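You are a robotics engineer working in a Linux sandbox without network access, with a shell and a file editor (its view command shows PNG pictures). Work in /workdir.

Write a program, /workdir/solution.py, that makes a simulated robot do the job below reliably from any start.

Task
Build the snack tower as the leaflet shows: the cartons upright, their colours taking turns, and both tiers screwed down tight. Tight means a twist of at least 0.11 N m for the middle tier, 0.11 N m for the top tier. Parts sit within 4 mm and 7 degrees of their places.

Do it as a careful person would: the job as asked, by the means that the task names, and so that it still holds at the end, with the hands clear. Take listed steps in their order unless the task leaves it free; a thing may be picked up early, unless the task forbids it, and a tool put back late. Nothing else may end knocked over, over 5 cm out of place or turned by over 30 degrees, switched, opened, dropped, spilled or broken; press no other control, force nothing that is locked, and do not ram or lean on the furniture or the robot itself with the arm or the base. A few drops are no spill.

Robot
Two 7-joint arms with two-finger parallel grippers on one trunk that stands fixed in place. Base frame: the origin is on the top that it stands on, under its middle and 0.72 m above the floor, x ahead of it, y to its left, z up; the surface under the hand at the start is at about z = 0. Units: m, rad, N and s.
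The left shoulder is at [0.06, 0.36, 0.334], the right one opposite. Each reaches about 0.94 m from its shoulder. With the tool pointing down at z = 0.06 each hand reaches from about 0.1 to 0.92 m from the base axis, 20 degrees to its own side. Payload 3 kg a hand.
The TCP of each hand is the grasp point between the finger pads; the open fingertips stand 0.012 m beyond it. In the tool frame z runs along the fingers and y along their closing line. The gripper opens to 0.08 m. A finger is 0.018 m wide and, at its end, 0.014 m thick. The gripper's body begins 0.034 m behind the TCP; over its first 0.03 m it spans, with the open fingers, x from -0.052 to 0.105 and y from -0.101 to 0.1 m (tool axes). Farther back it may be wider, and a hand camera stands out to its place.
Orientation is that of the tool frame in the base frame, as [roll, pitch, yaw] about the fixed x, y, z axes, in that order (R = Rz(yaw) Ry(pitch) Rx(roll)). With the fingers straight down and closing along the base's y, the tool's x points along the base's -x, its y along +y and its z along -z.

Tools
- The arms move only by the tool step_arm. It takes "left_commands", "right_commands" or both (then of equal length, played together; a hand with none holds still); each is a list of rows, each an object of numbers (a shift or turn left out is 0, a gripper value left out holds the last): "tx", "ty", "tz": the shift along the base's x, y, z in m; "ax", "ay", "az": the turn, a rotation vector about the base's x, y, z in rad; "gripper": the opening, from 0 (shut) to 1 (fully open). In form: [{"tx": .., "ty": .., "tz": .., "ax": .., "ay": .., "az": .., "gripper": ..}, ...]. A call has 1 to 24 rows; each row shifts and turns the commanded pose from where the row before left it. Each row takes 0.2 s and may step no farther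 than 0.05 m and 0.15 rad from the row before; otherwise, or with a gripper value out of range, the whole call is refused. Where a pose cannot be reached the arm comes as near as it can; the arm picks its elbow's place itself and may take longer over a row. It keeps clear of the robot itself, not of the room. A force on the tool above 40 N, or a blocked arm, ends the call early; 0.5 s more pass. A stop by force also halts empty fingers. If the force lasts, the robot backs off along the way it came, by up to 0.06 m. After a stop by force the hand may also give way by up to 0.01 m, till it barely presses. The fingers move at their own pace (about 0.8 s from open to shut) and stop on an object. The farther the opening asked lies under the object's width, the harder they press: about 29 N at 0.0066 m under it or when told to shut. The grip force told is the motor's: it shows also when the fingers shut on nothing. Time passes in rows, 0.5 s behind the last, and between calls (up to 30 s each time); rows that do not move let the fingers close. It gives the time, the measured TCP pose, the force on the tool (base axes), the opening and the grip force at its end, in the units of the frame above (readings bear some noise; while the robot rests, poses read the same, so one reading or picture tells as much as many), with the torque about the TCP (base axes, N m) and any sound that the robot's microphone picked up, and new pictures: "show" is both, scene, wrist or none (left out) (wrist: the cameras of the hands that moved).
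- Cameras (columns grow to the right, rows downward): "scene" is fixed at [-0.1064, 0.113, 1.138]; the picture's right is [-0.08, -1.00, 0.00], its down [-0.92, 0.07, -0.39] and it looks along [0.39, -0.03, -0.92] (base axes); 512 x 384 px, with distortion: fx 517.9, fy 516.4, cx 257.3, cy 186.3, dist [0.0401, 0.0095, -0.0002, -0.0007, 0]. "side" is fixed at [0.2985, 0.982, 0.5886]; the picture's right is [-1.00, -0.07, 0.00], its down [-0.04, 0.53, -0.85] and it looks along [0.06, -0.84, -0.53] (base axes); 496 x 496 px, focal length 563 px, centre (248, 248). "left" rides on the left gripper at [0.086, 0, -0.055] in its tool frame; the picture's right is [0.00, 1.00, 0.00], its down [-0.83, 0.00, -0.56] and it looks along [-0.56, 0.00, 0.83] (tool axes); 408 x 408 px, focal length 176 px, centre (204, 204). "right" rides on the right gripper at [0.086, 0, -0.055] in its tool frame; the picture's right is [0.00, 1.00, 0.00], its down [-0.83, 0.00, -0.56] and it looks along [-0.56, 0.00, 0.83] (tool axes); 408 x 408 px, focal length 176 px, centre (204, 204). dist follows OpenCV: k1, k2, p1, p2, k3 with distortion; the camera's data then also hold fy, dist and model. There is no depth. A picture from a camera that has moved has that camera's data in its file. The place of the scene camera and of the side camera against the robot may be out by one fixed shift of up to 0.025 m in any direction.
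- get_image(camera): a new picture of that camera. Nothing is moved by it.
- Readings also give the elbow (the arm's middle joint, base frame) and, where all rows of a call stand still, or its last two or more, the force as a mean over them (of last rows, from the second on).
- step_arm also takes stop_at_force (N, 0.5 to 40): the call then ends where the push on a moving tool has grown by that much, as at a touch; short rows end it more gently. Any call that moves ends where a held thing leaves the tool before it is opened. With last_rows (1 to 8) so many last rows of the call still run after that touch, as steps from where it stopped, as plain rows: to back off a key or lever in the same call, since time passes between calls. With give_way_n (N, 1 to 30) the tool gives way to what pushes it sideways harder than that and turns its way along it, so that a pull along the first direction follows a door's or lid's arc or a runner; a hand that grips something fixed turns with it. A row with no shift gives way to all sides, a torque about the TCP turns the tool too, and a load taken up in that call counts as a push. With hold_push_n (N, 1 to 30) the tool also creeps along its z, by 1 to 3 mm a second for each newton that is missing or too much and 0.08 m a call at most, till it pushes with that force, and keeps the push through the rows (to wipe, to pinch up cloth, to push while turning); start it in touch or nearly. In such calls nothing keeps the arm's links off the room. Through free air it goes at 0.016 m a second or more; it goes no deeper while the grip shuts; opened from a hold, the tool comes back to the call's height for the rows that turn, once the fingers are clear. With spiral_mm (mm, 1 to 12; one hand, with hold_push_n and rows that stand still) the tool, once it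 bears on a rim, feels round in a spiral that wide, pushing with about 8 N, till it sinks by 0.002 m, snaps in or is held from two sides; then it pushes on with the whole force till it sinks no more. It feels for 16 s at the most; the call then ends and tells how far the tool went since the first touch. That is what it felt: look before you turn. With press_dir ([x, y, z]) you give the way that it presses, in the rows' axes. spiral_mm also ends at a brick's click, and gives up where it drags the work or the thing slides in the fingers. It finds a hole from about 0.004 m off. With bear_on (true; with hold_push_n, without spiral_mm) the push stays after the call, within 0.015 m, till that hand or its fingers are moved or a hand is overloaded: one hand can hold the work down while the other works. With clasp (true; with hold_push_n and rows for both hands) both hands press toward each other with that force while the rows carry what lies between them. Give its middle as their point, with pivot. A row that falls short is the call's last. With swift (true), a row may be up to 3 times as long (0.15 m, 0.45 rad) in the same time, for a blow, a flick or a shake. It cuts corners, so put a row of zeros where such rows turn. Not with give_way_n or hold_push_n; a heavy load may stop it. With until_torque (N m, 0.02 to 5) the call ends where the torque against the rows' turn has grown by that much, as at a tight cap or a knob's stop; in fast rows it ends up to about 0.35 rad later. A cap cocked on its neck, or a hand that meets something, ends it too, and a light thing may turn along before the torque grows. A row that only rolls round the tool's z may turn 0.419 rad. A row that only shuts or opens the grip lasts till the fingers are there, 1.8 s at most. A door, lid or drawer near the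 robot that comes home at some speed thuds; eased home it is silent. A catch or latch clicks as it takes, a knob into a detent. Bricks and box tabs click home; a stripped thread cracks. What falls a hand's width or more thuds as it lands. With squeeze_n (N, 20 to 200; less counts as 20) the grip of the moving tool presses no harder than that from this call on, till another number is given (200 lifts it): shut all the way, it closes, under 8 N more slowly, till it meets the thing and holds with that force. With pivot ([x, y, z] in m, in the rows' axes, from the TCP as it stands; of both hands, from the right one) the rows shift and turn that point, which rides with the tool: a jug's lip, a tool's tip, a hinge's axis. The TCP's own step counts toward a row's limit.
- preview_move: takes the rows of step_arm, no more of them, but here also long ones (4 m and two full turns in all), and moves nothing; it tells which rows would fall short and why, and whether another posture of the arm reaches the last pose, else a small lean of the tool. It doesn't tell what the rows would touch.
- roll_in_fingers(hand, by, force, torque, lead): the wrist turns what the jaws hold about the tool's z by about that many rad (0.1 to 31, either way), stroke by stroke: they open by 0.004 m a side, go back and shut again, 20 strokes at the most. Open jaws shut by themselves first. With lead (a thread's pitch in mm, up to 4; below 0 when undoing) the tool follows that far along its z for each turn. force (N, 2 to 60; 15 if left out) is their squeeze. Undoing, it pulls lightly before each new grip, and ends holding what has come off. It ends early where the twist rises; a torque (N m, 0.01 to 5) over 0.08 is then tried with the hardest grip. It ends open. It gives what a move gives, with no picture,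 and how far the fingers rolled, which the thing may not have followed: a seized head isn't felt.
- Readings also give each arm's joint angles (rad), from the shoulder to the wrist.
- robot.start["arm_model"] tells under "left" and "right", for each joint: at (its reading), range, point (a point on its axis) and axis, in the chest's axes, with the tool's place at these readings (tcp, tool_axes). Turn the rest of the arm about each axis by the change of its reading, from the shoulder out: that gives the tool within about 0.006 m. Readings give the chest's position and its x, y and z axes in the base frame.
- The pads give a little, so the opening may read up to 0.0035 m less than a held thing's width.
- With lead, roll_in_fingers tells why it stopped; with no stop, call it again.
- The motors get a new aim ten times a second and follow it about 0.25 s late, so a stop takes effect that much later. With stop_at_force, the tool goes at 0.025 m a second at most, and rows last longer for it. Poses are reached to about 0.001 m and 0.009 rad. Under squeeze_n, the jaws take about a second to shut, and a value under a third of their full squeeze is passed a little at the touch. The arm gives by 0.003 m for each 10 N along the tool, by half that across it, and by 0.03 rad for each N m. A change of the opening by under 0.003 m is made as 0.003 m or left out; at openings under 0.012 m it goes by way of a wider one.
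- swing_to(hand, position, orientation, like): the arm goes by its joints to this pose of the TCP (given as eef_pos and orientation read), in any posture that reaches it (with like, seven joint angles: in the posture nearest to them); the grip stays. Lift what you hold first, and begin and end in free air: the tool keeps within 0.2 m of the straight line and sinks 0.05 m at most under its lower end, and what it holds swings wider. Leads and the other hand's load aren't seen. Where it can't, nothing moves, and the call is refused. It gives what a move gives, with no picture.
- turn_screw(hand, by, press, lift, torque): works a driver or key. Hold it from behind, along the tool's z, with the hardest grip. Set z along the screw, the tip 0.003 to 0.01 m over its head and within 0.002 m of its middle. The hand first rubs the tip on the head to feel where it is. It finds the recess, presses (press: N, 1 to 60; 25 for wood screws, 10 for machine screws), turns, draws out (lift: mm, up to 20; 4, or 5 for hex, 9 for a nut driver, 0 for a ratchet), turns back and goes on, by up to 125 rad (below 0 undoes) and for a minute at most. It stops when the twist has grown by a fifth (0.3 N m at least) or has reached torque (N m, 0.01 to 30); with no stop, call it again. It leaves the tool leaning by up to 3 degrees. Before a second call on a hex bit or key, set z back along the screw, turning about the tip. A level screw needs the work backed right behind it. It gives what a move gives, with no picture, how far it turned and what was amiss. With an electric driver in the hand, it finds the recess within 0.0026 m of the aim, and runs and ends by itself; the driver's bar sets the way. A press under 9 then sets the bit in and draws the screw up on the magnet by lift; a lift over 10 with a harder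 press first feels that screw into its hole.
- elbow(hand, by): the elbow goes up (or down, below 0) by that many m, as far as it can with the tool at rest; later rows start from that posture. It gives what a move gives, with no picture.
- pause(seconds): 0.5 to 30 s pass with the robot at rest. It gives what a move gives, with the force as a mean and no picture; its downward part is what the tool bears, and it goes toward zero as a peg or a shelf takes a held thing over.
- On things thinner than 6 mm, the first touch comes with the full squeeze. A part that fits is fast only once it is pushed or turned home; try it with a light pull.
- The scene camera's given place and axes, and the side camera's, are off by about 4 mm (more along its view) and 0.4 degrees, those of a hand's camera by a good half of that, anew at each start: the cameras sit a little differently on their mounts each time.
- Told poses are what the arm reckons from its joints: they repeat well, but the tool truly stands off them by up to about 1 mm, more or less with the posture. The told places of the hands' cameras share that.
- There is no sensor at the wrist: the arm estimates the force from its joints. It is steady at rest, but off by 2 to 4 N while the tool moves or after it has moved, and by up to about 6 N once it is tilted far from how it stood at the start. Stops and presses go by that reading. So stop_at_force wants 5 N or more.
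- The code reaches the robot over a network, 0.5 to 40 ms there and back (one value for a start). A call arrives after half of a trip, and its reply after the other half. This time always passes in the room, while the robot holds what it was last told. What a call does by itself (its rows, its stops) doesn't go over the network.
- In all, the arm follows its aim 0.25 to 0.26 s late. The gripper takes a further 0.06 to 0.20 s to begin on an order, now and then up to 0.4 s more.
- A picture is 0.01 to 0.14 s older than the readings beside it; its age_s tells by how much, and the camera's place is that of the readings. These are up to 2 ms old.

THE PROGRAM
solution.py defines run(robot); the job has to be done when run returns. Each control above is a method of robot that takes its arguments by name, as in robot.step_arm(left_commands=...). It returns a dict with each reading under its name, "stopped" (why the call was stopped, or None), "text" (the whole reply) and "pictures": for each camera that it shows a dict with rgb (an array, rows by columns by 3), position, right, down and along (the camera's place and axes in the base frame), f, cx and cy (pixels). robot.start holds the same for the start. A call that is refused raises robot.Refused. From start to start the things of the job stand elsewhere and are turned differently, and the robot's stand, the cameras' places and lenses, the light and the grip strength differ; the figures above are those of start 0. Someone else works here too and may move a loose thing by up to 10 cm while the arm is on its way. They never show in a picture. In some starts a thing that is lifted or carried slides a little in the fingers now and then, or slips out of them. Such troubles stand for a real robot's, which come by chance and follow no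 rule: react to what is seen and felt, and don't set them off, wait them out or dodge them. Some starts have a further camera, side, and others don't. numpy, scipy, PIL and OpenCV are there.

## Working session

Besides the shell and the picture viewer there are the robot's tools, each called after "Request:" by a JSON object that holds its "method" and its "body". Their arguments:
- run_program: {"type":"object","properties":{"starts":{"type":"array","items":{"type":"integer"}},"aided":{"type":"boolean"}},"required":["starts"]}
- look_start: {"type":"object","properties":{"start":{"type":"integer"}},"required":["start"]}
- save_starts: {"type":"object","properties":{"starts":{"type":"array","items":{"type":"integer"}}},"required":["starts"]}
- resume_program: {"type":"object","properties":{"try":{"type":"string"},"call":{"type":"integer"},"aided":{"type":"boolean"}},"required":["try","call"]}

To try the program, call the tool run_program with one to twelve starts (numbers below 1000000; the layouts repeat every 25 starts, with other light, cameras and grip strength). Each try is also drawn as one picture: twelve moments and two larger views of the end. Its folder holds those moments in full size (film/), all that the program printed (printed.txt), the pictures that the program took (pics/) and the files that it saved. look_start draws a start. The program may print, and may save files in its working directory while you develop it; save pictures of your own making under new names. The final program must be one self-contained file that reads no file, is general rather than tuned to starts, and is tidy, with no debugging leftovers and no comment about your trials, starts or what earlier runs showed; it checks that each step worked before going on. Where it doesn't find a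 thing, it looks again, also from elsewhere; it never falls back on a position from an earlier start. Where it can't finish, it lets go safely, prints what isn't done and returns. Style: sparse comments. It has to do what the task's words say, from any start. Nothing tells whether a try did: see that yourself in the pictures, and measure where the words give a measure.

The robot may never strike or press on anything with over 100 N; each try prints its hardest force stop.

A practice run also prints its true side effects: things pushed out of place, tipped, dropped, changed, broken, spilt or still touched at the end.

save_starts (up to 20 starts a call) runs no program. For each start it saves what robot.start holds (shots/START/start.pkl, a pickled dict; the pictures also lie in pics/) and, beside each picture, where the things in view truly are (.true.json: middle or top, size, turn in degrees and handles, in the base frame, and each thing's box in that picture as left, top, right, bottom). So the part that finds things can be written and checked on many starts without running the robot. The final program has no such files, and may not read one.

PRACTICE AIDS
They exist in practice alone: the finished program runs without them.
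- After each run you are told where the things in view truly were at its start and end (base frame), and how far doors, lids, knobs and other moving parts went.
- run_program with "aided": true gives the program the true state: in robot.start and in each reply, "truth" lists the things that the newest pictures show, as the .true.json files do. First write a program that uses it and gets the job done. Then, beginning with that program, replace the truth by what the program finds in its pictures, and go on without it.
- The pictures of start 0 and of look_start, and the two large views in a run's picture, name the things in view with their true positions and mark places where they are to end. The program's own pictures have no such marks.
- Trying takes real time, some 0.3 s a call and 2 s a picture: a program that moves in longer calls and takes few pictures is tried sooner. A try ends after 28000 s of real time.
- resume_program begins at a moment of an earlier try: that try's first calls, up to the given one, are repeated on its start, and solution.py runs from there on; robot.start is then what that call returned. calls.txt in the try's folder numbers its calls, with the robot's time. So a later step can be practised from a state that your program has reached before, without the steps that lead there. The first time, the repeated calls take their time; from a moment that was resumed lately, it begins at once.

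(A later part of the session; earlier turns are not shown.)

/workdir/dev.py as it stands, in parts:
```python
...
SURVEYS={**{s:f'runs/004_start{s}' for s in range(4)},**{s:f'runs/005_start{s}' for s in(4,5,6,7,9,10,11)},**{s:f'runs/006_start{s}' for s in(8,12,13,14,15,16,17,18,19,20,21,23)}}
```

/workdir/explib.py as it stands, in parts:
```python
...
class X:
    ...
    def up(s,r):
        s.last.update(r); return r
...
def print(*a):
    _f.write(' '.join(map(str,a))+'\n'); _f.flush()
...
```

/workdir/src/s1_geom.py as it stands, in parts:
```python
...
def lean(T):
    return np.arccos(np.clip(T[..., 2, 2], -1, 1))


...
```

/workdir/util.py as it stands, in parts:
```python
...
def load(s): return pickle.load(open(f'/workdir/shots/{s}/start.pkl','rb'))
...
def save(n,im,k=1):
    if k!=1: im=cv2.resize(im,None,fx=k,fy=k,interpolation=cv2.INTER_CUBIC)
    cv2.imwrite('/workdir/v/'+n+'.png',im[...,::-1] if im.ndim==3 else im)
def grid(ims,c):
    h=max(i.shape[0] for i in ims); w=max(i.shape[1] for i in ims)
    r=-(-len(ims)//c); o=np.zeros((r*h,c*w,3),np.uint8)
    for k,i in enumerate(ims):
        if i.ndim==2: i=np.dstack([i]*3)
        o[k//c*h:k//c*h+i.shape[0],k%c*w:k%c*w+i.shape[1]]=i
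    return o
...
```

```bash
cd /workdir && cat src/s5_arm.py; cat dev.py; cat tp.py
```

```text
# ---------------------------------------------------------------- arm kinematics

HANDS = ('left', 'right')
OTHER = {'left': 'right', 'right': 'left'}
SHOULDER = {'left': at(0.06, 0.36, 0.334), 'right': at(0.06, -0.36, 0.334)}
SENSE = {'left': np.array([-1, 1, -1, 1, -1, 1, -1]), 'right': np.ones(7)}
LOWEST = np.array([-2.862, -1.728, -2.862, 0.105, -2.862, -0.576, -3.648])
HIGHEST = np.array([2.862, 1.728, 2.862, 3.037, 2.862, 3.124, 2.077])
UPPER_ARM, FOREARM, WRIST, FLANGE = at(0.0825, 0, 0.316), at(-0.0825, 0, 0.384), at(-0.088), at(z=0.207)
LINK_BALLS = np.array([
    (0, 0, -0.01, -0.11, 0.06), (0, 0, -0.045, -0.055, 0.06), (0, 0, -0.075, 0, 0.06), (0, 0, -0.02, 0, 0.06),
    (1, 0, 0.03, 0, 0.06), (1, 0, 0.075, 0, 0.06), (1, 0, 0.045, 0.055, 0.06), (1, 0, 0.01, 0.115, 0.06),
    (1, 0, 0, 0.17, 0.06), (2, 0, 0, 0.22, 0.058), (2, 0.02, 0.01, 0.27, 0.058), (2, 0.0825, 0.058, 0.316, 0.058),
    (3, 0, 0, 0, 0.06), (3, 0, -0.058, 0, 0.06), (3, -0.0625, -0.01, 0.049, 0.06), (3, -0.0825, 0, 0.094, 0.06),
    (4, 0, 0, -0.22, 0.06), (4, 0, 0.04, -0.17, 0.055), (4, 0, 0.08, -0.12, 0.04), (4, 0, 0.09, -0.065, 0.04),
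    (4, 0, 0.075, 0, 0.058), (5, 0, 0.01, 0, 0.06), (5, -0.044, 0, 0, 0.058), (5, -0.088, 0, -0.035, 0.056),
    (5, -0.088, 0, 0.02, 0.052)])
FIRST_FOREARM_BALL = 16
TRUNK = join(drum(0.05, 0, 1.0), *[moved(join(block((-0.154, 0.03), (-0.095, 0.095), (0, 0.03)), drum(0.075, 0, 0.1),
                                              drum(0.061, 0, 0.22)), T @ at(z=-0.334)) for T in SHOULDER.values()])


def link_frames(hand, q):
    """The frames of the seven links and of the tool, for rows of joint angles."""
    T, frames = SHOULDER[hand], []
    for k, angle in enumerate((q * SENSE[hand]).T):
        T = T @ {3: UPPER_ARM, 4: FOREARM, 6: WRIST}.get(k, np.eye(4)) @ turn(2 - k % 2, angle)
        frames.append(T)
    return np.stack(frames + [T @ FLANGE], -3)


def tool_at(hand, q):
    return link_frames(hand, q)[..., 7, :, :]


def arm_solids(hand, q, carried=join()):
    frames = link_frames(hand, q)
    balls = np.zeros((len(q), len(LINK_BALLS)), SOLID)
    balls['T'] = frames[:, LINK_BALLS[:, 0].astype(int)] @ at(*LINK_BALLS[:, 1:4].T)
    balls['grow'] = LINK_BALLS[:, 4]
    return join(balls, moved(carried, frames[:, 7]))


def joint_margin(q):
    return np.minimum(q - LOWEST, HIGHEST - q).min(-1)


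def awkwardness(q):
    crowded = np.maximum(0.45 - np.minimum(q - LOWEST, HIGHEST - q), 0)
    return (5 * dot(crowded, crowded) + 0.5 * q[..., 2] ** 2 + 0.1 * q[..., 0] ** 2 + 0.12 * q[..., 4] ** 2
            + 3 * np.maximum(1.1 - q[..., 3], 0) ** 2)


def postures(hand, T):
    """Joint angles that put the tool at a pose, the least awkward first."""
    q7 = np.arange(LOWEST[6] + 0.12, HIGHEST[6] - 0.12, 0.06) * SENSE[hand][6]
    wrist = inv(SHOULDER[hand]) @ T @ inv(FLANGE) @ rz(-q7) @ inv(WRIST)
    upper, fore = pos(UPPER_ARM), pos(FOREARM)
    with np.errstate(invalid='ignore'):
        bend = np.arccos((norm(pos(wrist)) ** 2 - upper @ upper - fore @ fore) / (2 * norm(upper) * norm(fore)))
        q4 = bend + np.arccos(unit(upper) @ unit(fore))
        u, v = -(upper @ axes(ry(q4))) - fore, pos(inv(wrist))
        q6 = np.arctan2(-v[:, 0], v[:, 2]) + np.arccos(u[:, 2] / np.hypot(v[:, 0], v[:, 2])) * [[1], [-1]]
        q5 = np.arctan2(0, u[:, 0]) - np.arctan2(v[:, 1], np.cos(q6) * v[:, 0] + np.sin(q6) * v[:, 2])
        R = wrist @ ry(-q6) @ rz(-q5) @ ry(-q4)
        side = np.array([1, -1])[:, None, None]
        q = np.stack(np.broadcast_arrays(np.arctan2(side * R[..., 1, 2], side * R[..., 0, 2]), side * lean(R),
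                                         np.arctan2(side * R[..., 2, 1], -side * R[..., 2, 0]), q4,
                                         (q5 + np.pi) % (2 * np.pi) - np.pi, (q6 + 2) % (2 * np.pi) - 2, q7), -1)
        q = q.reshape(-1, 7) * SENSE[hand]
        q = q[(joint_margin(q) > 0.12) & (q[:, 3] > 0.65) & (np.abs(q[:, 2]) < 1.6)]
    return q[np.argsort(awkwardness(q))]


def follow(hand, q, goal, step=0.025):
    """The postures along a straight move of the tool by the least joint motion, or None."""
    T = tool_at(hand, q)
    way = offset(goal, T)
    count = int(max(norm(way[:3]) / step, norm(way[3:]) / 0.2)) + 1
    path = [q]
    for k in range(count):
        aim = nudged(T, way * (k + 1) / count)
        for _ in range(2 if k < count - 1 else 3):
            frames = link_frames(hand, q)
            spin = frames[np.arange(7), :3, 2 - np.arange(7) % 2] * SENSE[hand][:, None]
            J = np.hstack([cross(spin, pos(frames[7]) - pos(frames[:7])), spin])
            error = offset(aim, frames[7])
            q = q + J @ np.linalg.solve(J.T @ J + 1e-6 * np.eye(6), error)
        if norm(error) > 0.01 or joint_margin(q) < min(0.1, joint_margin(path[0]) - 0.01) or q[3] < 0.6:
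            return None
        path.append(q)
import glob, pickle, time, sys, os
from util import save, grid
exec(''.join(open(f).read() for f in sorted(glob.glob('/workdir/src/s[0-9]*.py'))))
np.set_printoptions(precision=4,suppress=True,linewidth=170)
def tool_of(st,h):
    T=at(*st[h+'_eef_pos']); T[:3,:3]=Rotation.from_euler('xyz',st[h+'_orientation']).as_matrix(); return T
def logviews(path,cal=True):
    out=[]; L=[l for l in pickle.load(open(path+'/log.pkl','rb')) if l['cam'] in('left','right')]
    f=path+'/skew.pkl'
    if not os.path.exists(f): pickle.dump({h:camera_skew([l['pic'] for l in L if l['cam']==h][:6],.08) for h in set(l['cam'] for l in L)},open(f,'wb'))
    sk=pickle.load(open(f,'rb'))
    for l in L:
        h=l['cam']; st=l['state']; o='left' if h=='right' else 'right'
        B=moved(grown(hand_solids(st[h+'_width'])[:6],.002),tool_of(st,h))
        if 'arm_solids' in globals(): B=join(B,arm_solids(o,np.array([st[o+'_joint angles']]),hand_solids(st[o+'_width']))[0])
        v=View(l['pic'],B,sk[h] if cal else np.eye(4)); v.hand=h; v.log=l; v.width=st[h+'_width']; v.skew=sk[h]; out.append(v)
    return out
def orthos(V,z,res=.002,x=(.8,0),y=(.8,-.85)):
    X,Y=np.meshgrid(np.arange(x[0],x[1],-res),np.arange(y[0],y[1],-res),indexing='ij'); P=np.stack([X,Y,X*0+z],-1); A=[]
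    for v in V:
        px,d=v.project(P); im=lookup(v.rgb,px); im[~v.shows(px)|((px[...,1]>245)&(np.abs(px[...,0]-204)>60))|(d<.05)]=np.nan; A.append(im)
    A=np.sort(np.array(A),0); n=(~np.isnan(A)).sum(0)
    return np.nan_to_num(np.take_along_axis(A,(n//2)[None].clip(0,len(V)-1),0)[0]).clip(0,255).astype(np.uint8)
def overlay(v,items,k=3,crop=None,others=None,size=None):
    im=cv2.resize(np.clip(v.rgb,0,255).astype(np.uint8),None,fx=k,fy=k,interpolation=cv2.INTER_CUBIC); P=[]
    for sh,T in items:
        e=open_edges(v,sh,T,join() if others is None else others,most=2000)
        for p,pl in zip(e['pixel'],e['plain']):
            cv2.circle(im,tuple(np.round(((p+.5)*k-.5)*8).astype(int)),5 if k<3 else 8,(0,160,255) if pl else (0,255,0),-1,cv2.LINE_AA,3); P.append(p)
    if crop and P:
        P=np.array(P); c=(P.min(0)+P.max(0))/2; r=np.ptp(P,axis=0).max()/2+crop
        a=np.maximum((c-r)*k,0).astype(int); b=((c+r)*k).astype(int); im=im[a[1]:b[1],a[0]:b[0]]
    if size: s=size/max(im.shape[:2]); im=cv2.resize(im,None,fx=s,fy=s,interpolation=cv2.INTER_AREA if s<1 else cv2.INTER_LINEAR)
    return im
def backp(v,u,w,z):
    d=axes(v.T)@np.r_[(np.array([u,w])-v.centre)/v.f,1]; o=pos(v.T); return o+d*(z-o[2])/d[2]
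def tri(*obs):
    A=np.zeros((3,3));b=np.zeros(3)
    for v,u,w in obs:
        d=unit(axes(v.T)@np.r_[(np.array([u,w])-v.centre)/v.f,1]); M=np.eye(3)-np.outer(d,d); A+=M; b+=M@pos(v.T)
    return np.linalg.solve(A,b)
SURVEYS={**{s:f'runs/004_start{s}' for s in range(4)},**{s:f'runs/005_start{s}' for s in(4,5,6,7,9,10,11)},**{s:f'runs/006_start{s}' for s in(8,12,13,14,15,16,17,18,19,20,21,23)}}
from dev import *
def perceive(s,verbose=True):
    V=logviews(SURVEYS[s]); things=[]; tm=[]
    for k in ('leaflet','base','hoop','middle','top','holder','parts board','carton board','side table'):
        t0=time.time(); o=solids_of(things)
        things.append((find_round if k in('base','hoop','middle','top') else find_straight)(k,V,o)); tm.append(time.time()-t0)
    for k,n in (('teal',3),('red',3),('pink',2),('yellow',2),('lollipop',3)):
        t0=time.time(); things+=find_painted(k,n,V,solids_of(things)); tm.append(time.time()-t0)
    t0=time.time()
    for h in ('left','right'):
      for it in range(2):
        W=[v for v in V if v.hand==h]; X=camera_twist([t for t in things if t.shape.radius<.15 and t.quality>.45],W)
        for v in W: v.T=v.tool@X@inv(v.tool)@v.T
    tm.append(time.time()-t0)
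    for k,n in (('teal',3),('red',3),('pink',2),('yellow',2),('lollipop',3)):
        things=[t for t in things if t.kind!=k or t.quality>.55]; m=n-sum(t.kind==k for t in things)
        if m: things+=find_painted(k,m,V,solids_of(things))
    for t in things[1:6]+things[9:]:
        o=solids_of([u for u in things if u is not t]); t.views=best_views(V,pos(t.T),6)
        t.T,t.quality=fit_pose(t.shape,t.T,t.views,o,(2.5,1.5,1.5),weight=LOOSE if t in things[9:] else NEARLY_LEVEL)
    for t in things:
        if t.kind in CARTONS:
            t.ev=print_evidence(t,t.views,solids_of([u for u in things if u is not t]))
            if t.ev<0: t.T=t.T@ry(np.pi)
    return V,things,tm
def centre(t): return apply(t.T,np.array([{'base':(0,0,.062),'middle':(0,0,.039),'hoop':(0,-.0066,.011),'lollipop':(0,0,-.0275)}.get(t.kind,(0,0,0))],float))[0]
def check(s,V,things,tm):
    out=[]; D=[]
    for g in V[-1].log['truth']:
        c=[t for t in things if t.kind in g['name']]
        if not c: out.append('MISSING '+g['name']); continue
        t=min(c,key=lambda t:norm(centre(t)-g['centre'])); d=norm(centre(t)-g['centre'])*1000; a=lean(t.T)/DEG-g['tilt']
        if abs(getattr(t,'ev',1))<.1: out.append(f'ev{t.ev:.2f}/{g["tilt"]}')
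        D.append(centre(t)-g['centre'])
        if d>(7 if t.kind=="lollipop" else 4) or abs(a)>(7 if t.kind=="lollipop" else 4) or t.quality<.5: out.append(f"{t.kind}{g['centre']} d{d:.0f} a{a:.0f} q{t.quality:.2f}")
    print(s,f'{sum(tm):.0f}s',' '.join(f'{t.quality:.2f}'[1:] for t in things[:9]),f'edge {things[8].T[1,3]:.3f}',(np.median(D,0)*1000).round(1),(np.median(norm(D-np.median(D,0)))*1000).round(1),*out,flush=True)
def sheet(V,things,idx=None,k=1):
    return [overlay(v,[(t.shape,t.T) for t in things],k) for i,v in enumerate(V) if idx is None or i in idx]
if __name__=='__main__':
    for s in [int(a) for a in sys.argv[1:]] or sorted(SURVEYS):
        V,things,tm=perceive(s); check(s,V,things,tm)
        pickle.dump([v.T for v in V],open(f'/workdir/worlds/cam{s}.pkl','wb'))
        pickle.dump([(t.kind,t.T) for t in things],open(f'/workdir/worlds/{s}.pkl','wb'))
    print(np.round(tm,1)); save('a',grid(sheet(V,things),4))
```

```bash
cd /workdir && cat explib.py util.py; cat tpa.sh; ls worlds runs | head -120; cat solution.py | head -80
```

```text
import numpy as np, pickle, time, os, sys
from scipy.spatial.transform import Rotation as Rot
DOWN=np.diag([-1.,1,-1])
def rz(a): return Rot.from_rotvec([0,0,a]).as_matrix()
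def ry(a): return Rot.from_rotvec([0,a,0]).as_matrix()
def rx(a): return Rot.from_rotvec([a,0,0]).as_matrix()
D=np.radians
class X:
    def __init__(s,robot):
        s.r=robot; s.last=dict(robot.start); s.log=[]
    def up(s,r):
        s.last.update(r); return r
    def pose(s,h):
        return np.array(s.last[h+'_eef_pos']),Rot.from_euler('xyz',s.last[h+'_orientation']).as_matrix()
    def go(s,h,p,R=None,g=None,step=0.04,**kw):
        p0,R0=s.pose(h)
        if R is None: R=R0
        d=np.array(p)-p0; w=Rot.from_matrix(R@R0.T).as_rotvec()
        n=int(max(1,np.ceil(np.linalg.norm(d)/step),np.ceil(np.linalg.norm(w)/0.14)))
        row=dict(zip(['tx','ty','tz','ax','ay','az'],map(float,np.r_[d,w]/n)))
        if g is not None: row['gripper']=g
        while n>0:
            k=min(n,24); n-=k
            r=s.up(s.r.step_arm(**{h+'_commands':[row]*k},**kw))
            if r['stopped']: print('STOP',r['stopped']); break
        p1,R1=s.pose(h)
        print('go',h,np.round(p,3),'err',np.round((p1-p)*1000,1),np.round(Rot.from_matrix(R1@R.T).as_rotvec(),4),'F',r[h+'_ft_force'],'q',r[h+'_joint angles'],'t',r['time_s'],round(time.time()%10000,1))
        return r
    def grip(s,h,g,**kw):
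        r=s.up(s.r.step_arm(**{h+'_commands':[{'gripper':g}]},**kw))
        print('grip',h,g,r[h+'_width'],r[h+'_gripper_force'],r['stopped'])
        return r
    def pic(s,c,tag=''):
        r=s.r.get_image(camera=c)
        s.log.append(dict(tag=tag,cam=c,pic=r['pictures'][c],truth=r.get('truth'),state={k:v for k,v in s.last.items() if k not in('pictures','truth')}))
        return r
    def save(s):
        pickle.dump(s.log,open('log.pkl','wb'))
    def both(s,goals,step=0.05,rot=0.149,show='none',**kw):
        ds={}
        for h,(p,R) in goals.items():
            p0,R0=s.pose(h); ds[h]=np.r_[np.array(p)-p0,Rot.from_matrix(R@R0.T).as_rotvec()]
        n=int(max(max(1,np.ceil(np.linalg.norm(d[:3])/step*1.01),np.ceil(np.linalg.norm(d[3:])/rot)) for d in ds.values()))
        r=s.up(s.r.step_arm(**{h+'_commands':[dict(zip(['tx','ty','tz','ax','ay','az'],map(float,d/n)))]*n for h,d in ds.items()},show=show,**kw))
        for h,(p,R) in goals.items():
            p1,R1=s.pose(h)
            print('go',h,n,np.round(p,3),'err',np.round((p1-p)*1000,1),np.round(Rot.from_matrix(R1@R.T).as_rotvec(),4),'q',r[h+'_joint angles'],'t',r['time_s'],round(time.time()%10000,1),r['stopped'])
        for c,pic in r['pictures'].items():
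            s.log.append(dict(tag='survey',cam=c,pic=pic,truth=r.get('truth'),state={k:v for k,v in s.last.items() if k not in('pictures','truth')}))
        return r
def P(x,y,z,yaw=0,tilt=0): return np.array([x,y,z]),rz(D(yaw))@ry(D(tilt))@DOWN
_f=open('out.txt','w')
def print(*a):
    _f.write(' '.join(map(str,a))+'\n'); _f.flush()
START=int(os.getcwd().split('start')[-1].split('_')[0])
def thing(x,name,k=0): return [t for t in x.last['truth'] if name in t['name']][k]
def brief(r,h): print('   ',{k.replace(h+'_',''):v for k,v in r.items() if k not in('text','truth','pictures') and not k.startswith(('chest','left' if h=='right' else 'right')) and 'elbow' not in k and 'allow' not in k})
def survey(x):
    L=[(0.36,0.52,0.25,-25,15),(0.48,0.45,0.27,-100,15),(0.46,0.27,0.27,-170,8),(0.38,0.33,0.25,-85,25),(0.32,0.17,0.25,0,17),(0.45,0.10,0.27,70,17)]
    R=[(0.33,-0.02,0.25,20,15),(0.46,-0.10,0.27,95,15),(0.45,-0.22,0.27,165,5),(0.42,-0.28,0.27,90,0),(0.39,-0.30,0.25,5,17),(0.36,-0.31,0.23,-60,25)]
    for a,b in zip(L,R):
        x.both({'left':P(*a),'right':P(*b)},show='wrist',swift=True,step=0.08,rot=0.25)
import pickle, json, numpy as np, cv2, glob
def load(s): return pickle.load(open(f'/workdir/shots/{s}/start.pkl','rb'))
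def truth(s):
    out={}
    for f in sorted(glob.glob(f'/workdir/shots/{s}/pics/*.true.json')):
        for t in json.load(open(f))['things']:
            out[(t['name'],tuple(t.get('centre',t.get('top',[]))))]=t
    return list(out.values())
def save(n,im,k=1):
    if k!=1: im=cv2.resize(im,None,fx=k,fy=k,interpolation=cv2.INTER_CUBIC)
    cv2.imwrite('/workdir/v/'+n+'.png',im[...,::-1] if im.ndim==3 else im)
def grid(ims,c):
    h=max(i.shape[0] for i in ims); w=max(i.shape[1] for i in ims)
    r=-(-len(ims)//c); o=np.zeros((r*h,c*w,3),np.uint8)
    for k,i in enumerate(ims):
        if i.ndim==2: i=np.dstack([i]*3)
        o[k//c*h:k//c*h+i.shape[0],k%c*w:k%c*w+i.shape[1]]=i
    return o
def camR(p): return np.array([p['right'],p['down'],p['along']],float).T
def back(p,u,v,z=0):
    d=camR(p)@np.array([(u-p['cx'])/p['f'],(v-p['cy'])/p.get('fy',p['f']),1]); o=np.array(p['position'])
    return o+d*(z-o[2])/d[2]
def proj(p,X):
    c=(np.asarray(X)-p['position'])@camR(p); x=c[...,0]/c[...,2]; y=c[...,1]/c[...,2]
    if 'dist' in p:
        r=x*x+y*y; k=1+p['dist'][0]*r+p['dist'][1]*r*r; x=x*k;y=y*k
    uv=np.stack([x*p['f']+p['cx'],y*p.get('fy',p['f'])+p['cy']],-1)
    uv[c[...,2]<=0]=-1e4
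    return uv
def ortho(p,z=0,res=0.004):
    x,y=np.meshgrid(np.arange(1.0,-0.2,-res),np.arange(1.0,-1.1,-res),indexing='ij')
    uv=proj(p,np.stack([x,y,0*x+z],-1)).astype(np.float32)
    return cv2.remap(p['rgb'],uv[...,0]-.5,uv[...,1]-.5,cv2.INTER_LINEAR)
export OMP_NUM_THREADS=1; cd /workdir
python tp.py 0 1 2 3 4 5 6 7 8 9 10 11 > o1.txt &  python tp.py 12 13 14 15 16 17 18 19 20 21 23 > o2.txt; wait; cat o1.txt o2.txt
runs:
003_start0
004_start0
004_start1
004_start2
004_start3
005_start10
005_start108
005_start11
005_start22
005_start25
005_start33
005_start4
005_start5
005_start58
005_start6
005_start7
005_start9
006_start12
006_start13
006_start14
006_start15
006_start16
006_start17
006_start18
006_start19
006_start20
006_start21
006_start23
006_start8

worlds:
0.pkl
1.pkl
10.pkl
11.pkl
12.pkl
13.pkl
14.pkl
15.pkl
16.pkl
17.pkl
18.pkl
19.pkl
2.pkl
20.pkl
21.pkl
23.pkl
3.pkl
4.pkl
5.pkl
6.pkl
7.pkl
8.pkl
9.pkl
cam0.pkl
cam1.pkl
cam10.pkl
cam11.pkl
cam12.pkl
cam13.pkl
cam14.pkl
cam15.pkl
cam16.pkl
cam17.pkl
cam18.pkl
cam19.pkl
cam2.pkl
cam20.pkl
cam21.pkl
cam23.pkl
cam3.pkl
cam4.pkl
cam5.pkl
cam6.pkl
cam7.pkl
cam8.pkl
cam9.pkl
import numpy as np, pickle, time, os, sys
from scipy.spatial.transform import Rotation as Rot
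DOWN=np.diag([-1.,1,-1])
def rz(a): return Rot.from_rotvec([0,0,a]).as_matrix()
def ry(a): return Rot.from_rotvec([0,a,0]).as_matrix()
def rx(a): return Rot.from_rotvec([a,0,0]).as_matrix()
D=np.radians
class X:
    def __init__(s,robot):
        s.r=robot; s.last=dict(robot.start); s.log=[]
    def up(s,r):
        s.last.update(r); return r
    def pose(s,h):
        return np.array(s.last[h+'_eef_pos']),Rot.from_euler('xyz',s.last[h+'_orientation']).as_matrix()
    def go(s,h,p,R=None,g=None,step=0.04,**kw):
        p0,R0=s.pose(h)
        if R is None: R=R0
        d=np.array(p)-p0; w=Rot.from_matrix(R@R0.T).as_rotvec()
        n=int(max(1,np.ceil(np.linalg.norm(d)/step),np.ceil(np.linalg.norm(w)/0.14)))
        row=dict(zip(['tx','ty','tz','ax','ay','az'],map(float,np.r_[d,w]/n)))
        if g is not None: row['gripper']=g
        while n>0:
            k=min(n,24); n-=k
            r=s.up(s.r.step_arm(**{h+'_commands':[row]*k},**kw))
            if r['stopped']: print('STOP',r['stopped']); break
        p1,R1=s.pose(h)
        print('go',h,np.round(p,3),'err',np.round((p1-p)*1000,1),np.round(Rot.from_matrix(R1@R.T).as_rotvec(),4),'F',r[h+'_ft_force'],'q',r[h+'_joint angles'],'t',r['time_s'],round(time.time()%10000,1))
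        return r
    def grip(s,h,g,**kw):
        r=s.up(s.r.step_arm(**{h+'_commands':[{'gripper':g}]},**kw))
        print('grip',h,g,r[h+'_width'],r[h+'_gripper_force'],r['stopped'])
        return r
    def pic(s,c,tag=''):
        r=s.r.get_image(camera=c)
        s.log.append(dict(tag=tag,cam=c,pic=r['pictures'][c],truth=r.get('truth'),state={k:v for k,v in s.last.items() if k not in('pictures','truth')}))
        return r
    def save(s):
        pickle.dump(s.log,open('log.pkl','wb'))
    def both(s,goals,step=0.05,rot=0.149,show='none',**kw):
        ds={}
        for h,(p,R) in goals.items():
            p0,R0=s.pose(h); ds[h]=np.r_[np.array(p)-p0,Rot.from_matrix(R@R0.T).as_rotvec()]
        n=int(max(max(1,np.ceil(np.linalg.norm(d[:3])/step*1.01),np.ceil(np.linalg.norm(d[3:])/rot)) for d in ds.values()))
        r=s.up(s.r.step_arm(**{h+'_commands':[dict(zip(['tx','ty','tz','ax','ay','az'],map(float,d/n)))]*n for h,d in ds.items()},show=show,**kw))
        for h,(p,R) in goals.items():
            p1,R1=s.pose(h)
            print('go',h,n,np.round(p,3),'err',np.round((p1-p)*1000,1),np.round(Rot.from_matrix(R1@R.T).as_rotvec(),4),'q',r[h+'_joint angles'],'t',r['time_s'],round(time.time()%10000,1),r['stopped'])
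        for c,pic in r['pictures'].items():
            s.log.append(dict(tag='survey',cam=c,pic=pic,truth=r.get('truth'),state={k:v for k,v in s.last.items() if k not in('pictures','truth')}))
        return r
def P(x,y,z,yaw=0,tilt=0): return np.array([x,y,z]),rz(D(yaw))@ry(D(tilt))@DOWN
_f=open('out.txt','w')
def print(*a):
    _f.write(' '.join(map(str,a))+'\n'); _f.flush()
START=int(os.getcwd().split('start')[-1].split('_')[0])
def thing(x,name,k=0): return [t for t in x.last['truth'] if name in t['name']][k]
def brief(r,h): print('   ',{k.replace(h+'_',''):v for k,v in r.items() if k not in('text','truth','pictures') and not k.startswith(('chest','left' if h=='right' else 'right')) and 'elbow' not in k and 'allow' not in k})
def survey(x):
    L=[(0.36,0.52,0.25,-25,15),(0.48,0.45,0.27,-100,15),(0.46,0.27,0.27,-170,8),(0.38,0.33,0.25,-85,25),(0.32,0.17,0.25,0,17),(0.45,0.10,0.27,70,17)]
    R=[(0.33,-0.02,0.25,20,15),(0.46,-0.10,0.27,95,15),(0.45,-0.22,0.27,165,5),(0.42,-0.28,0.27,90,0),(0.39,-0.30,0.25,5,17),(0.36,-0.31,0.23,-60,25)]
    for a,b in zip(L,R):
        x.both({'left':P(*a),'right':P(*b)},show='wrist',swift=True,step=0.08,rot=0.25)
def run(robot):
    x=X(robot)
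    pickle.dump(dict(robot.start),open('start.pkl','wb'))
    survey(x); x.save()
```

View /workdir/start0/pics/000_scene.png

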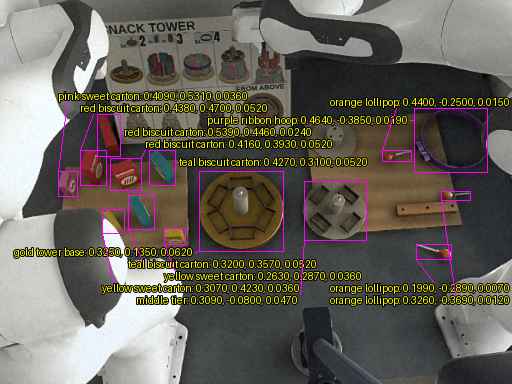

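```bash
cd /workdir && export OMP_NUM_THREADS=1 && cat > t1.py <<'E'
from dev import *
for s in sorted(SURVEYS):
    W=pickle.load(open(f'worlds/{s}.pkl','rb'))
    o=[]
    for k,T in W:
        if k in CARTONS:
            if lean(T)>10*DEG: o.append(f"{k[0]}({T[0,3]:.2f},{T[1,3]:.2f},{T[2,3]*1000:.0f}|{np.round(T[2,:3],1)} up@{np.arctan2(T[1,2],T[0,2])/DEG:.0f})".replace('  ',' '))
        if k=='lollipop': o.append(f"L({T[0,3]:.2f},{T[1,3]:.2f},{T[2,3]*1000:.0f}|{lean(T)/DEG:.0f} @{np.arctan2(T[1,2],T[0,2])/DEG:.0f})")
        if k in('base','middle','top','hoop'): o.append(f"{k[0].upper()}({T[0,3]:.2f},{T[1,3]:.2f})")
    print(s,*o)
E
python t1.py; ls v | head -50; ls pics | head
```

```text
0 B(0.32,0.14) H(0.46,-0.39) M(0.31,-0.08) T(0.49,-0.10) t(0.17,0.53,25|[-1. -0. 0.] up@171) r(0.54,0.45,24|[1. 0. 0.] up@16) L(0.43,-0.22,18|83 @103) L(0.19,-0.31,11|83 @-117) L(0.32,-0.34,19|76 @98)
1 B(0.33,-0.10) H(0.53,-0.51) M(0.34,-0.33) T(0.50,-0.34) t(0.17,0.07,25|[ 1. 0. -0.] up@-176) r(0.49,0.41,23|[-1. 0. 0.] up@74) L(0.25,-0.49,16|74 @15) L(0.32,-0.52,18|85 @-86) L(0.23,-0.58,12|83 @-79)
2 B(0.34,-0.09) H(0.51,-0.51) M(0.32,-0.32) T(0.53,-0.34) t(0.49,0.42,24|[-1. -0. 0.] up@74) r(0.51,0.08,39|[0.3 0.8 0.6] up@-18) L(0.36,-0.49,20|82 @86) L(0.15,-0.52,6|88 @-113) L(0.21,-0.51,11|83 @-98) y(0.21,0.11,8|[0. 1. 0.] up@150)
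3 B(0.39,0.06) H(0.50,-0.37) M(0.27,-0.15) T(0.49,-0.14) p(0.25,0.19,7|[-0. 1. -0.] up@-87) L(0.28,-0.26,19|76 @43) L(0.33,-0.31,18|83 @-93) L(0.26,-0.38,18|83 @-97) t(0.23,0.50,10|[0. 1. 0.] up@133)
4 B(0.37,0.10) H(0.48,-0.37) M(0.26,-0.15) T(0.51,-0.14) t(0.19,0.42,11|[0. 1. 0.] up@174) r(0.52,0.51,11|[-0. 1. 0.] up@18) r(0.50,0.29,37|[-0.  0.8 0.6] up@2) y(0.27,0.23,8|[-0. 1. 0.] up@-49) y(0.33,0.23,18|[1. 0. 0.] up@-62) L(0.42,-0.18,18|83 @35) L(0.35,-0.28,18|82 @78) L(0.28,-0.33,20|80 @101)
5 B(0.25,0.00) H(0.46,-0.45) M(0.34,-0.22) T(0.54,-0.21) r(0.50,0.23,38|[0.4 0.8 0.5] up@-26) p(0.21,0.41,9|[-0. 1. -0.] up@-162) L(0.24,-0.33,11|82 @72) L(0.33,-0.30,18|83 @-5) L(0.27,-0.40,19|74 @30)
6 B(0.32,-0.08) H(0.49,-0.57) M(0.24,-0.32) T(0.53,-0.30) t(0.23,0.40,10|[0. 1. 0.] up@132) t(0.18,0.09,24|[ 1. -0. 0.] up@-174) p(0.38,0.03,9|[ 0. 1. -0.] up@-37) y(0.21,0.28,7|[-0. 1. 0.] up@173) y(0.22,0.23,7|[ 0. 1. -0.] up@145) L(0.17,-0.42,10|97 @87) L(0.32,-0.51,15|88 @-87) L(0.40,0.22,26|40 @72)
7 B(0.30,-0.08) H(0.47,-0.55) M(0.34,-0.32) T(0.53,-0.29) t(0.29,0.42,24|[-1. 0. 0.] up@87) t(0.17,0.20,19|[-0.4 0.9 0. ] up@-155) r(0.50,0.19,33|[-0.  0.8 0.6] up@-0) p(0.21,0.26,8|[0. 1. 0.] up@-160) L(0.22,-0.43,11|83 @107) L(0.17,-0.54,13|80 @-59) L(0.32,-0.53,72|89 @-89)
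8 B(0.35,-0.00) H(0.48,-0.41) M(0.34,-0.22) T(0.51,-0.23) L(0.27,-0.35,20|81 @-95) L(0.39,-0.44,17|86 @-6) L(0.31,-0.49,10|101 @-149) t(0.33,0.28,53|[0. 0.2 1. ] up@58) y(0.42,0.47,9|[0. 1. 0.] up@79)
9 B(0.36,0.01) H(0.51,-0.44) M(0.38,-0.18) T(0.54,-0.20) t(0.50,0.17,48|[0.6 0. 0.8] up@-8) t(0.19,0.27,11|[0. 1. 0.] up@-144) r(0.21,0.10,24|[ 1. -0. -0.] up@-115) r(0.40,0.12,28|[-0.  0.9 0.4] up@-101) p(0.21,0.24,19|[ 1. -0. 0.] up@-129) y(0.43,0.50,8|[0. 1. 0.] up@74) L(0.29,-0.45,13|88 @151) L(0.44,-0.30,19|82 @-5) L(0.31,-0.38,21|74 @71)
10 B(0.29,-0.09) H(0.48,-0.58) M(0.32,-0.34) T(0.53,-0.33) t(0.38,0.02,21|[0. 1. 0.2] up@-114) t(0.24,0.02,23|[0.2 1. 0.2] up@-100) r(0.53,0.28,24|[1. 0. 0.] up@13) p(0.49,0.16,9|[-0. 1. -0.] up@-4) p(0.21,0.37,9|[0. 1. 0.] up@130) y(0.20,0.26,9|[-0. 1. 0.] up@-160) L(0.42,-0.36,18|83 @-94) L(0.27,-0.43,18|76 @32) L(0.35,-0.55,18|82 @-51)
11 B(0.34,-0.01) H(0.48,-0.44) M(0.28,-0.23) T(0.54,-0.18) r(0.43,0.13,12|[-0. 1. 0.] up@-127) p(0.21,0.24,25|[-0.3 0.9 0.4] up@173) L(0.23,-0.37,21|73 @-72) L(0.34,-0.44,21|81 @25) L(0.29,-0.40,16|87 @-83) t(0.19,0.27,11|[0. 1. 0.] up@-146)
12 B(0.35,0.11) H(0.53,-0.27) M(0.24,-0.11) T(0.43,-0.09) p(0.28,0.59,18|[-1. -0. -0.] up@112) y(0.26,0.22,8|[-0. 1. 0.] up@-101) L(0.17,-0.31,14|82 @-130) L(0.22,-0.38,11|82 @-172) L(0.30,-0.25,18|82 @90)
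13 B(0.34,0.09) H(0.53,-0.31) M(0.25,-0.13) T(0.52,-0.11) t(0.24,0.20,20|[ 0.4 0.9 -0. ] up@-89) r(0.20,0.31,11|[0. 1. 0.] up@164) r(0.43,0.60,12|[-0. 1. -0.] up@138) L(0.15,-0.25,11|82 @146) L(0.33,-0.35,20|83 @-97) L(0.34,-0.38,20|73 @40) y(0.43,0.22,9|[-0. 1. 0.] up@-90)
14 B(0.34,0.00) H(0.47,-0.43) M(0.30,-0.23) T(0.48,-0.20) r(0.51,0.15,46|[-0.8 0.  0.6] up@-16) L(0.43,-0.27,20|82 @85) L(0.23,-0.44,11|82 @-111) L(0.37,-0.41,20|81 @54)
15 B(0.32,0.09) H(0.39,-0.32) M(0.23,-0.12) T(0.52,-0.11) r(0.48,0.33,11|[0. 1. 0.] up@-85) r(0.42,0.59,11|[-0. 1. 0.] up@49) y(0.45,0.55,32|[-0.3 0.  1. ] up@88) L(0.23,-0.29,18|83 @-98) L(0.43,-0.20,18|82 @-74) L(0.17,-0.33,11|80 @102)
16 B(0.32,0.02) H(0.44,-0.46) M(0.27,-0.18) T(0.51,-0.22) t(0.19,0.21,10|[-0. 1. 0.] up@144) y(0.51,0.34,9|[ 0. 1. -0.] up@-27) y(0.21,0.28,8|[-0. 1. 0.] up@-152) L(0.27,-0.48,10|66 @30) L(0.23,-0.42,17|73 @-82) L(0.23,-0.33,18|74 @65)
17 B(0.31,0.00) H(0.46,-0.46) M(0.22,-0.24) T(0.45,-0.23) t(0.37,0.11,27|[0. 0.9 0.4] up@-109) t(0.29,0.11,43|[-0.9 0.1 0.5] up@-79) r(0.19,0.25,12|[0. 1. 0.] up@159) p(0.50,0.27,13|[0. 1. 0.2] up@-0) L(0.33,-0.28,19|83 @-58) L(0.29,-0.37,20|82 @94) L(0.23,-0.46,20|73 @50) y(0.27,0.49,9|[0. 1. 0.] up@127)
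18 B(0.35,-0.08) H(0.41,-0.58) M(0.31,-0.32) T(0.47,-0.30) t(0.21,0.19,14|[ 0.  1. -0.1] up@-129) t(0.19,0.10,10|[-0. 1. 0.] up@-144) r(0.52,0.27,11|[0. 1. 0.] up@-29) y(0.51,0.21,24|[-0.  0.8 0.6] up@-10) L(0.47,-0.37,18|84 @48) L(0.24,-0.53,22|74 @-61) L(0.35,-0.42,19|84 @153)
19 B(0.27,0.08) H(0.46,-0.39) M(0.22,-0.14) T(0.54,-0.17) p(0.49,0.45,9|[0. 1. 0.] up@-27) L(0.44,-0.19,18|83 @-62) L(0.22,-0.32,11|81 @-88) L(0.35,-0.37,18|82 @99)
20 B(0.32,0.03) H(0.43,-0.40) M(0.27,-0.18) T(0.48,-0.21) t(0.43,0.10,21|[-0.1 1.  0.2] up@-121) r(0.18,0.28,11|[-0. 1. 0.] up@-152) L(0.21,-0.29,11|82 @92) L(0.34,-0.30,18|83 @35) L(0.31,-0.40,18|83 @73)
21 B(0.31,0.07) H(0.47,-0.38) M(0.28,-0.19) T(0.46,-0.14) t(0.20,0.34,16|[0.1 1. 0.1] up@-64) r(0.15,0.45,23|[ 1. 0. -0.] up@-179) r(0.31,0.56,11|[0. 1. 0.] up@91) L(0.17,-0.42,11|81 @-101) L(0.31,-0.34,18|83 @98) L(0.31,-0.31,17|90 @-81)
23 B(0.36,0.13) H(0.47,-0.35) M(0.22,-0.12) T(0.52,-0.11) r(0.39,0.61,12|[0. 1. 0.] up@75) p(0.21,0.44,8|[-0. 1. 0.] up@176) L(0.24,-0.37,19|82 @167) L(0.36,-0.09,19|83 @53) L(0.23,-0.32,18|74 @-44)
a.png
b.png
c.png
m.png
```

```bash
cd /workdir && export OMP_NUM_THREADS=1 && cat > t1.py <<'E'
from util import *
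ims=[]
for s in range(25):
    st=load(s); p=st['pictures']
    if 'side' in p and len(ims)<6: ims.append(cv2.resize(p['side']['rgb'],(384,384)))
for s in (1,6,7,22,24,13): ims.append(cv2.resize(load(s)['pictures']['scene']['rgb'],(384,288)))
save('a',grid(ims,3))
for s in range(0,25,2):
    st=load(s); print(s,st['left_eef_pos'],st['right_eef_pos'],st['left_orientation'][2])
E
python t1.py; cut -c1-330 runs/005_start58/out.txt | tail -40
```

```text
0 [0.4739, 0.4546, 0.3293] [0.5711, 0.0228, 0.2854] -3.141
2 [0.5321, 0.0284, 0.3332] [0.5002, -0.3266, 0.2727] -3.141
4 [0.4144, 0.5305, 0.2949] [0.5259, 0.0471, 0.3245] 3.141
6 [0.6731, 0.1392, 0.3287] [0.4313, -0.3509, 0.2867] -3.142
8 [0.5517, 0.2829, 0.3501] [0.6376, -0.1254, 0.3071] 3.142
10 [0.5753, 0.0622, 0.3107] [0.468, -0.3, 0.3137] 3.141
12 [0.451, 0.4808, 0.2513] [0.6071, -0.0344, 0.2976] -3.138
14 [0.5953, 0.2876, 0.2714] [0.5502, -0.1832, 0.2505] -3.141
16 [0.5305, 0.2679, 0.3484] [0.5752, -0.0916, 0.3376] 3.138
18 [0.6413, 0.2065, 0.2926] [0.5675, -0.3336, 0.351] -3.14
20 [0.5433, 0.2766, 0.324] [0.6367, -0.2229, 0.3338] 3.141
22 [0.4663, 0.4835, 0.3178] [0.481, 0.0618, 0.2745] 3.141
24 [0.4717, 0.2681, 0.3388] [0.5539, -0.1552, 0.3307] 3.141
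go left 7 [0.36 0.4  0.3 ] err [-0.3  0.2  0.4] [-0.0006 -0.      0.0006] q [-0.096, -0.778, -0.037, 2.843, -0.03, 1.075, -0.108] t 2.1 1769.6 None
go right 7 [ 0.34  -0.223  0.16 ] err [-0.8  0.1 -0.4] [-0.0004 -0.0025 -0.003 ] q [0.36, -0.38, 0.122, 2.997, 0.089, 0.522, -0.122] t 2.1 1769.6 None
go right 1 [ 0.34  -0.223  0.12 ] err [0.1 0.4 0.5] [0.0005 0.0003 0.003 ] q [0.349, -0.209, 0.131, 3.0, 0.079, 0.351, -0.122] t 2.8 1770.8 None
go right 2 [ 0.34  -0.223  0.062] err [0.3 0.3 0.1] [-0.002   0.0023  0.004 ] q [0.316, 0.072, 0.113, 2.971, -0.087, 0.103, -0.01] t 3.7 1773.0 None
grip right 0 0.0298 21.7 None
go right 3 [ 0.34  -0.223  0.2  ] err [ 0.1 -1.  -0.4] [-0.0006  0.0043  0.002 ] q [0.325, -0.522, 0.155, 2.965, 0.122, 0.7, -0.161] t 6.1 1779.7 None
go right 12 [ 0.353 -0.004  0.2  ] err [1.1 0.  0. ] [ 0.0021 -0.0045  0.001 ] q [0.431, -0.054, 0.452, 2.512, 0.035, 0.674, 0.33] t 9.3 1786.6 None
go left 12 [0.353 0.216 0.2  ] err [-0.1 -0.1 -0.5] [ 0.0004 -0.004  -0.0048] q [-0.002, -0.431, 0.175, 2.955, 1.206, 0.929, -2.342] t 9.3 1786.6 None
go right 1 [ 0.353 -0.004  0.186] err [-0.4  0.3 -0.5] [-0.0066  0.0043  0.002 ] q [0.429, -0.014, 0.454, 2.512, 0.009, 0.649, 0.351] t 10.0 1788.8 None
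     [([0.353, -0.004, 0.062], 4.0, 0), ([0.353, -0.004, 0.17], -88.0, 0)]
    {'stopped': "stopped in row 10 (right hand): the force on the tool changed by as much as was asked; the commanded pose now lies on the row's line, as far along as the tool got", 'time_s': 12.4, 'eef_pos': [0.3528, -0.0039, 0.1698], 'orientation': [-3.138, -0.007, -2.616], 'ft_force': [-0.6, 0.9, -2.4], 'torque': [0.01, -0.03
     [([0.353, -0.004, 0.062], 4.0, 0), ([0.353, -0.004, 0.155], -88.0, 0)]
    {'stopped': None, 'time_s': 13.6, 'eef_pos': [0.3528, -0.0039, 0.1698], 'orientation': [-3.138, -0.007, -2.616], 'ft_force': [-1.6, -0.2, 2.0], 'mean force': [-2.22, -1.03, 3.69], 'torque': [-0.02, -0.05, 0.08], 'width': 0.0298, 'gripper_force': 21.3, 'joint angles': [0.429, 0.026, 0.452, 2.519, -0.021, 0.607, 0.372]}
     [([0.353, -0.004, 0.062], 4.0, 0), ([0.353, -0.004, 0.155], -88.0, 0)]
    {'stopped': None, 'time_s': 14.8, 'eef_pos': [0.3528, -0.004, 0.1696], 'orientation': [-3.138, -0.005, 2.868], 'ft_force': [0.1, -0.5, 4.1], 'torque': [-0.24, 0.0, 0.17], 'width': 0.0298, 'gripper_force': 22.2, 'joint angles': [0.445, 0.024, 0.435, 2.52, -0.012, 0.604, 1.164]}
     [([0.353, -0.004, 0.062], 4.0, 0), ([0.353, -0.004, 0.155], -133.0, 0)]
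    {'stopped': None, 'time_s': 16.2, 'eef_pos': [0.3527, -0.0041, 0.1695], 'orientation': [-3.138, -0.005, 2.066], 'ft_force': [0.3, 0.4, -0.2], 'torque': [-0.07, 0.08, 0.18], 'width': 0.0298, 'gripper_force': 21.9, 'joint angles': [0.459, 0.023, 0.421, 2.524, -0.007, 0.597, 1.96]}
     [([0.353, -0.004, 0.062], 4.0, 0), ([0.353, -0.004, 0.155], -179.0, 0)]
    {'stopped': None, 'time_s': 41.5, 'eef_pos': [0.3529, -0.0045, 0.1687], 'orientation': [-3.14, 0.005, -1.078], 'ft_force': [0.7, 1.9, 1.2], 'mean force': [0.77, 1.87, 1.19], 'torque': [-0.29, 0.14, 0.07], 'width': 0.0458, 'gripper_force': 0.0, 'joint angles': [0.408, 0.024, 0.469, 2.529, -0.01, 0.588, -1.176], 'fingers rolle
     [([0.353, -0.004, 0.062], 4.0, 0), ([0.353, -0.004, 0.154], 1.0, 0)]
    {'stopped': None, 'time_s': 58.7, 'eef_pos': [0.3525, -0.0043, 0.1676], 'orientation': [-3.14, 0.007, -1.078], 'ft_force': [-0.4, 0.9, 0.4], 'mean force': [-0.48, 0.82, 0.49], 'torque': [-0.06, 0.05, -0.07], 'width': 0.0458, 'gripper_force': 0.1, 'joint angles': [0.408, 0.026, 0.471, 2.529, -0.014, 0.583, -1.173], 'fingers r
     [([0.353, -0.004, 0.062], 4.0, 0), ([0.353, -0.004, 0.153], -179.0, 0)]
    {'stopped': None, 'time_s': 75.9, 'eef_pos': [0.3525, -0.0042, 0.1673], 'orientation': [-3.136, 0.01, -1.082], 'ft_force': [-0.1, 1.8, 1.5], 'mean force': [0.1, 1.75, 1.5], 'torque': [-0.16, 0.1, 0.05], 'width': 0.0458, 'gripper_force': 0.1, 'joint angles': [0.407, 0.026, 0.473, 2.532, -0.009, 0.578, -1.173], 'fingers rolled
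     [([0.353, -0.004, 0.062], 4.0, 0), ([0.353, -0.004, 0.153], 0.0, 0)]
    {'stopped': None, 'time_s': 92.8, 'eef_pos': [0.3528, -0.0041, 0.1663], 'orientation': [-3.127, 0.017, -1.084], 'ft_force': [-1.5, -0.2, -0.8], 'mean force': [-1.46, -0.29, -0.69], 'torque': [-0.06, -0.1, 0.07], 'width': 0.0458, 'gripper_force': 0.0, 'joint angles': [0.408, 0.026, 0.469, 2.539, -0.002, 0.559, -1.178], 'finge
     [([0.353, -0.004, 0.062], 4.0, 0), ([0.353, -0.004, 0.152], -180.0, 0)]
    {'stopped': None, 'time_s': 110.3, 'eef_pos': [0.3526, -0.0042, 0.1652], 'orientation': [-3.123, 0.022, -1.089], 'ft_force': [0.6, 0.7, 0.6], 'mean force': [0.67, 0.6, 0.57], 'torque': [-0.19, 0.11, 0.08], 'width': 0.0459, 'gripper_force': 0.0, 'joint angles': [0.408, 0.026, 0.469, 2.546, 0.003, 0.546, -1.178], 'fingers roll
     [([0.353, -0.004, 0.062], 4.0, 0), ([0.353, -0.004, 0.151], 0.0, 0)]
    {'stopped': 'it turns too hard, or the strokes slip, at about 0.58 N m', 'time_s': 133.4, 'eef_pos': [0.3534, -0.0039, 0.1642], 'orientation': [-3.119, 0.007, -0.897], 'ft_force': [-0.1, 1.6, 0.7], 'mean force': [-0.01, 1.4, 0.77], 'torque': [-0.35, 0.06, 0.02], 'width': 0.0468, 'gripper_force': 0.0, 'joint angles': [0.407, 
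     [([0.354, -0.005, 0.062], 0.0, 0), ([0.354, -0.005, 0.151], -88.0, 0)]
    {'stopped': 'it turns too hard, or the strokes slip, at about 0.48 N m', 'time_s': 152.1, 'eef_pos': [0.3532, -0.0036, 0.1639], 'orientation': [-3.138, 0.003, -1.012], 'ft_force': [0.6, -0.1, 0.5], 'mean force': [0.74, -0.12, 0.41], 'torque': [-0.06, 0.19, 0.01], 'width': 0.0458, 'gripper_force': 0.0, 'joint angles': [0.41, 
     [([0.355, -0.006, 0.062], -1.0, 0), ([0.355, -0.006, 0.151], -89.0, 0)]
    {'stopped': 'it turns too hard, or the strokes slip, at about 0.50 N m', 'time_s': 170.8, 'eef_pos': [0.3524, -0.0037, 0.1633], 'orientation': [3.14, 0.001, -0.962], 'ft_force': [0.0, 0.1, -0.3], 'mean force': [-0.12, 0.2, -0.34], 'torque': [-0.04, 0.08, 0.06], 'width': 0.0465, 'gripper_force': 0.0, 'joint angles': [0.408, 0
     [([0.354, -0.006, 0.062], -5.0, 0), ([0.354, -0.006, 0.151], -93.0, 0)]
    {'stopped': 'it turns too hard, or the strokes slip, at about 0.43 N m', 'time_s': 200.6, 'eef_pos': [0.3519, -0.0034, 0.1615], 'orientation': [-3.14, -0.003, -1.71], 'ft_force': [-0.5, 0.5, -1.1], 'mean force': [-0.55, 0.42, -1.21], 'torque': [-0.16, 0.1, 0.01], 'width': 0.0462, 'gripper_force': 0.1, 'joint angles': [0.429,
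     [([0.352, -0.004, 0.062], -81.0, 0), ([0.352, -0.004, 0.151], -170.0, 0)]
```

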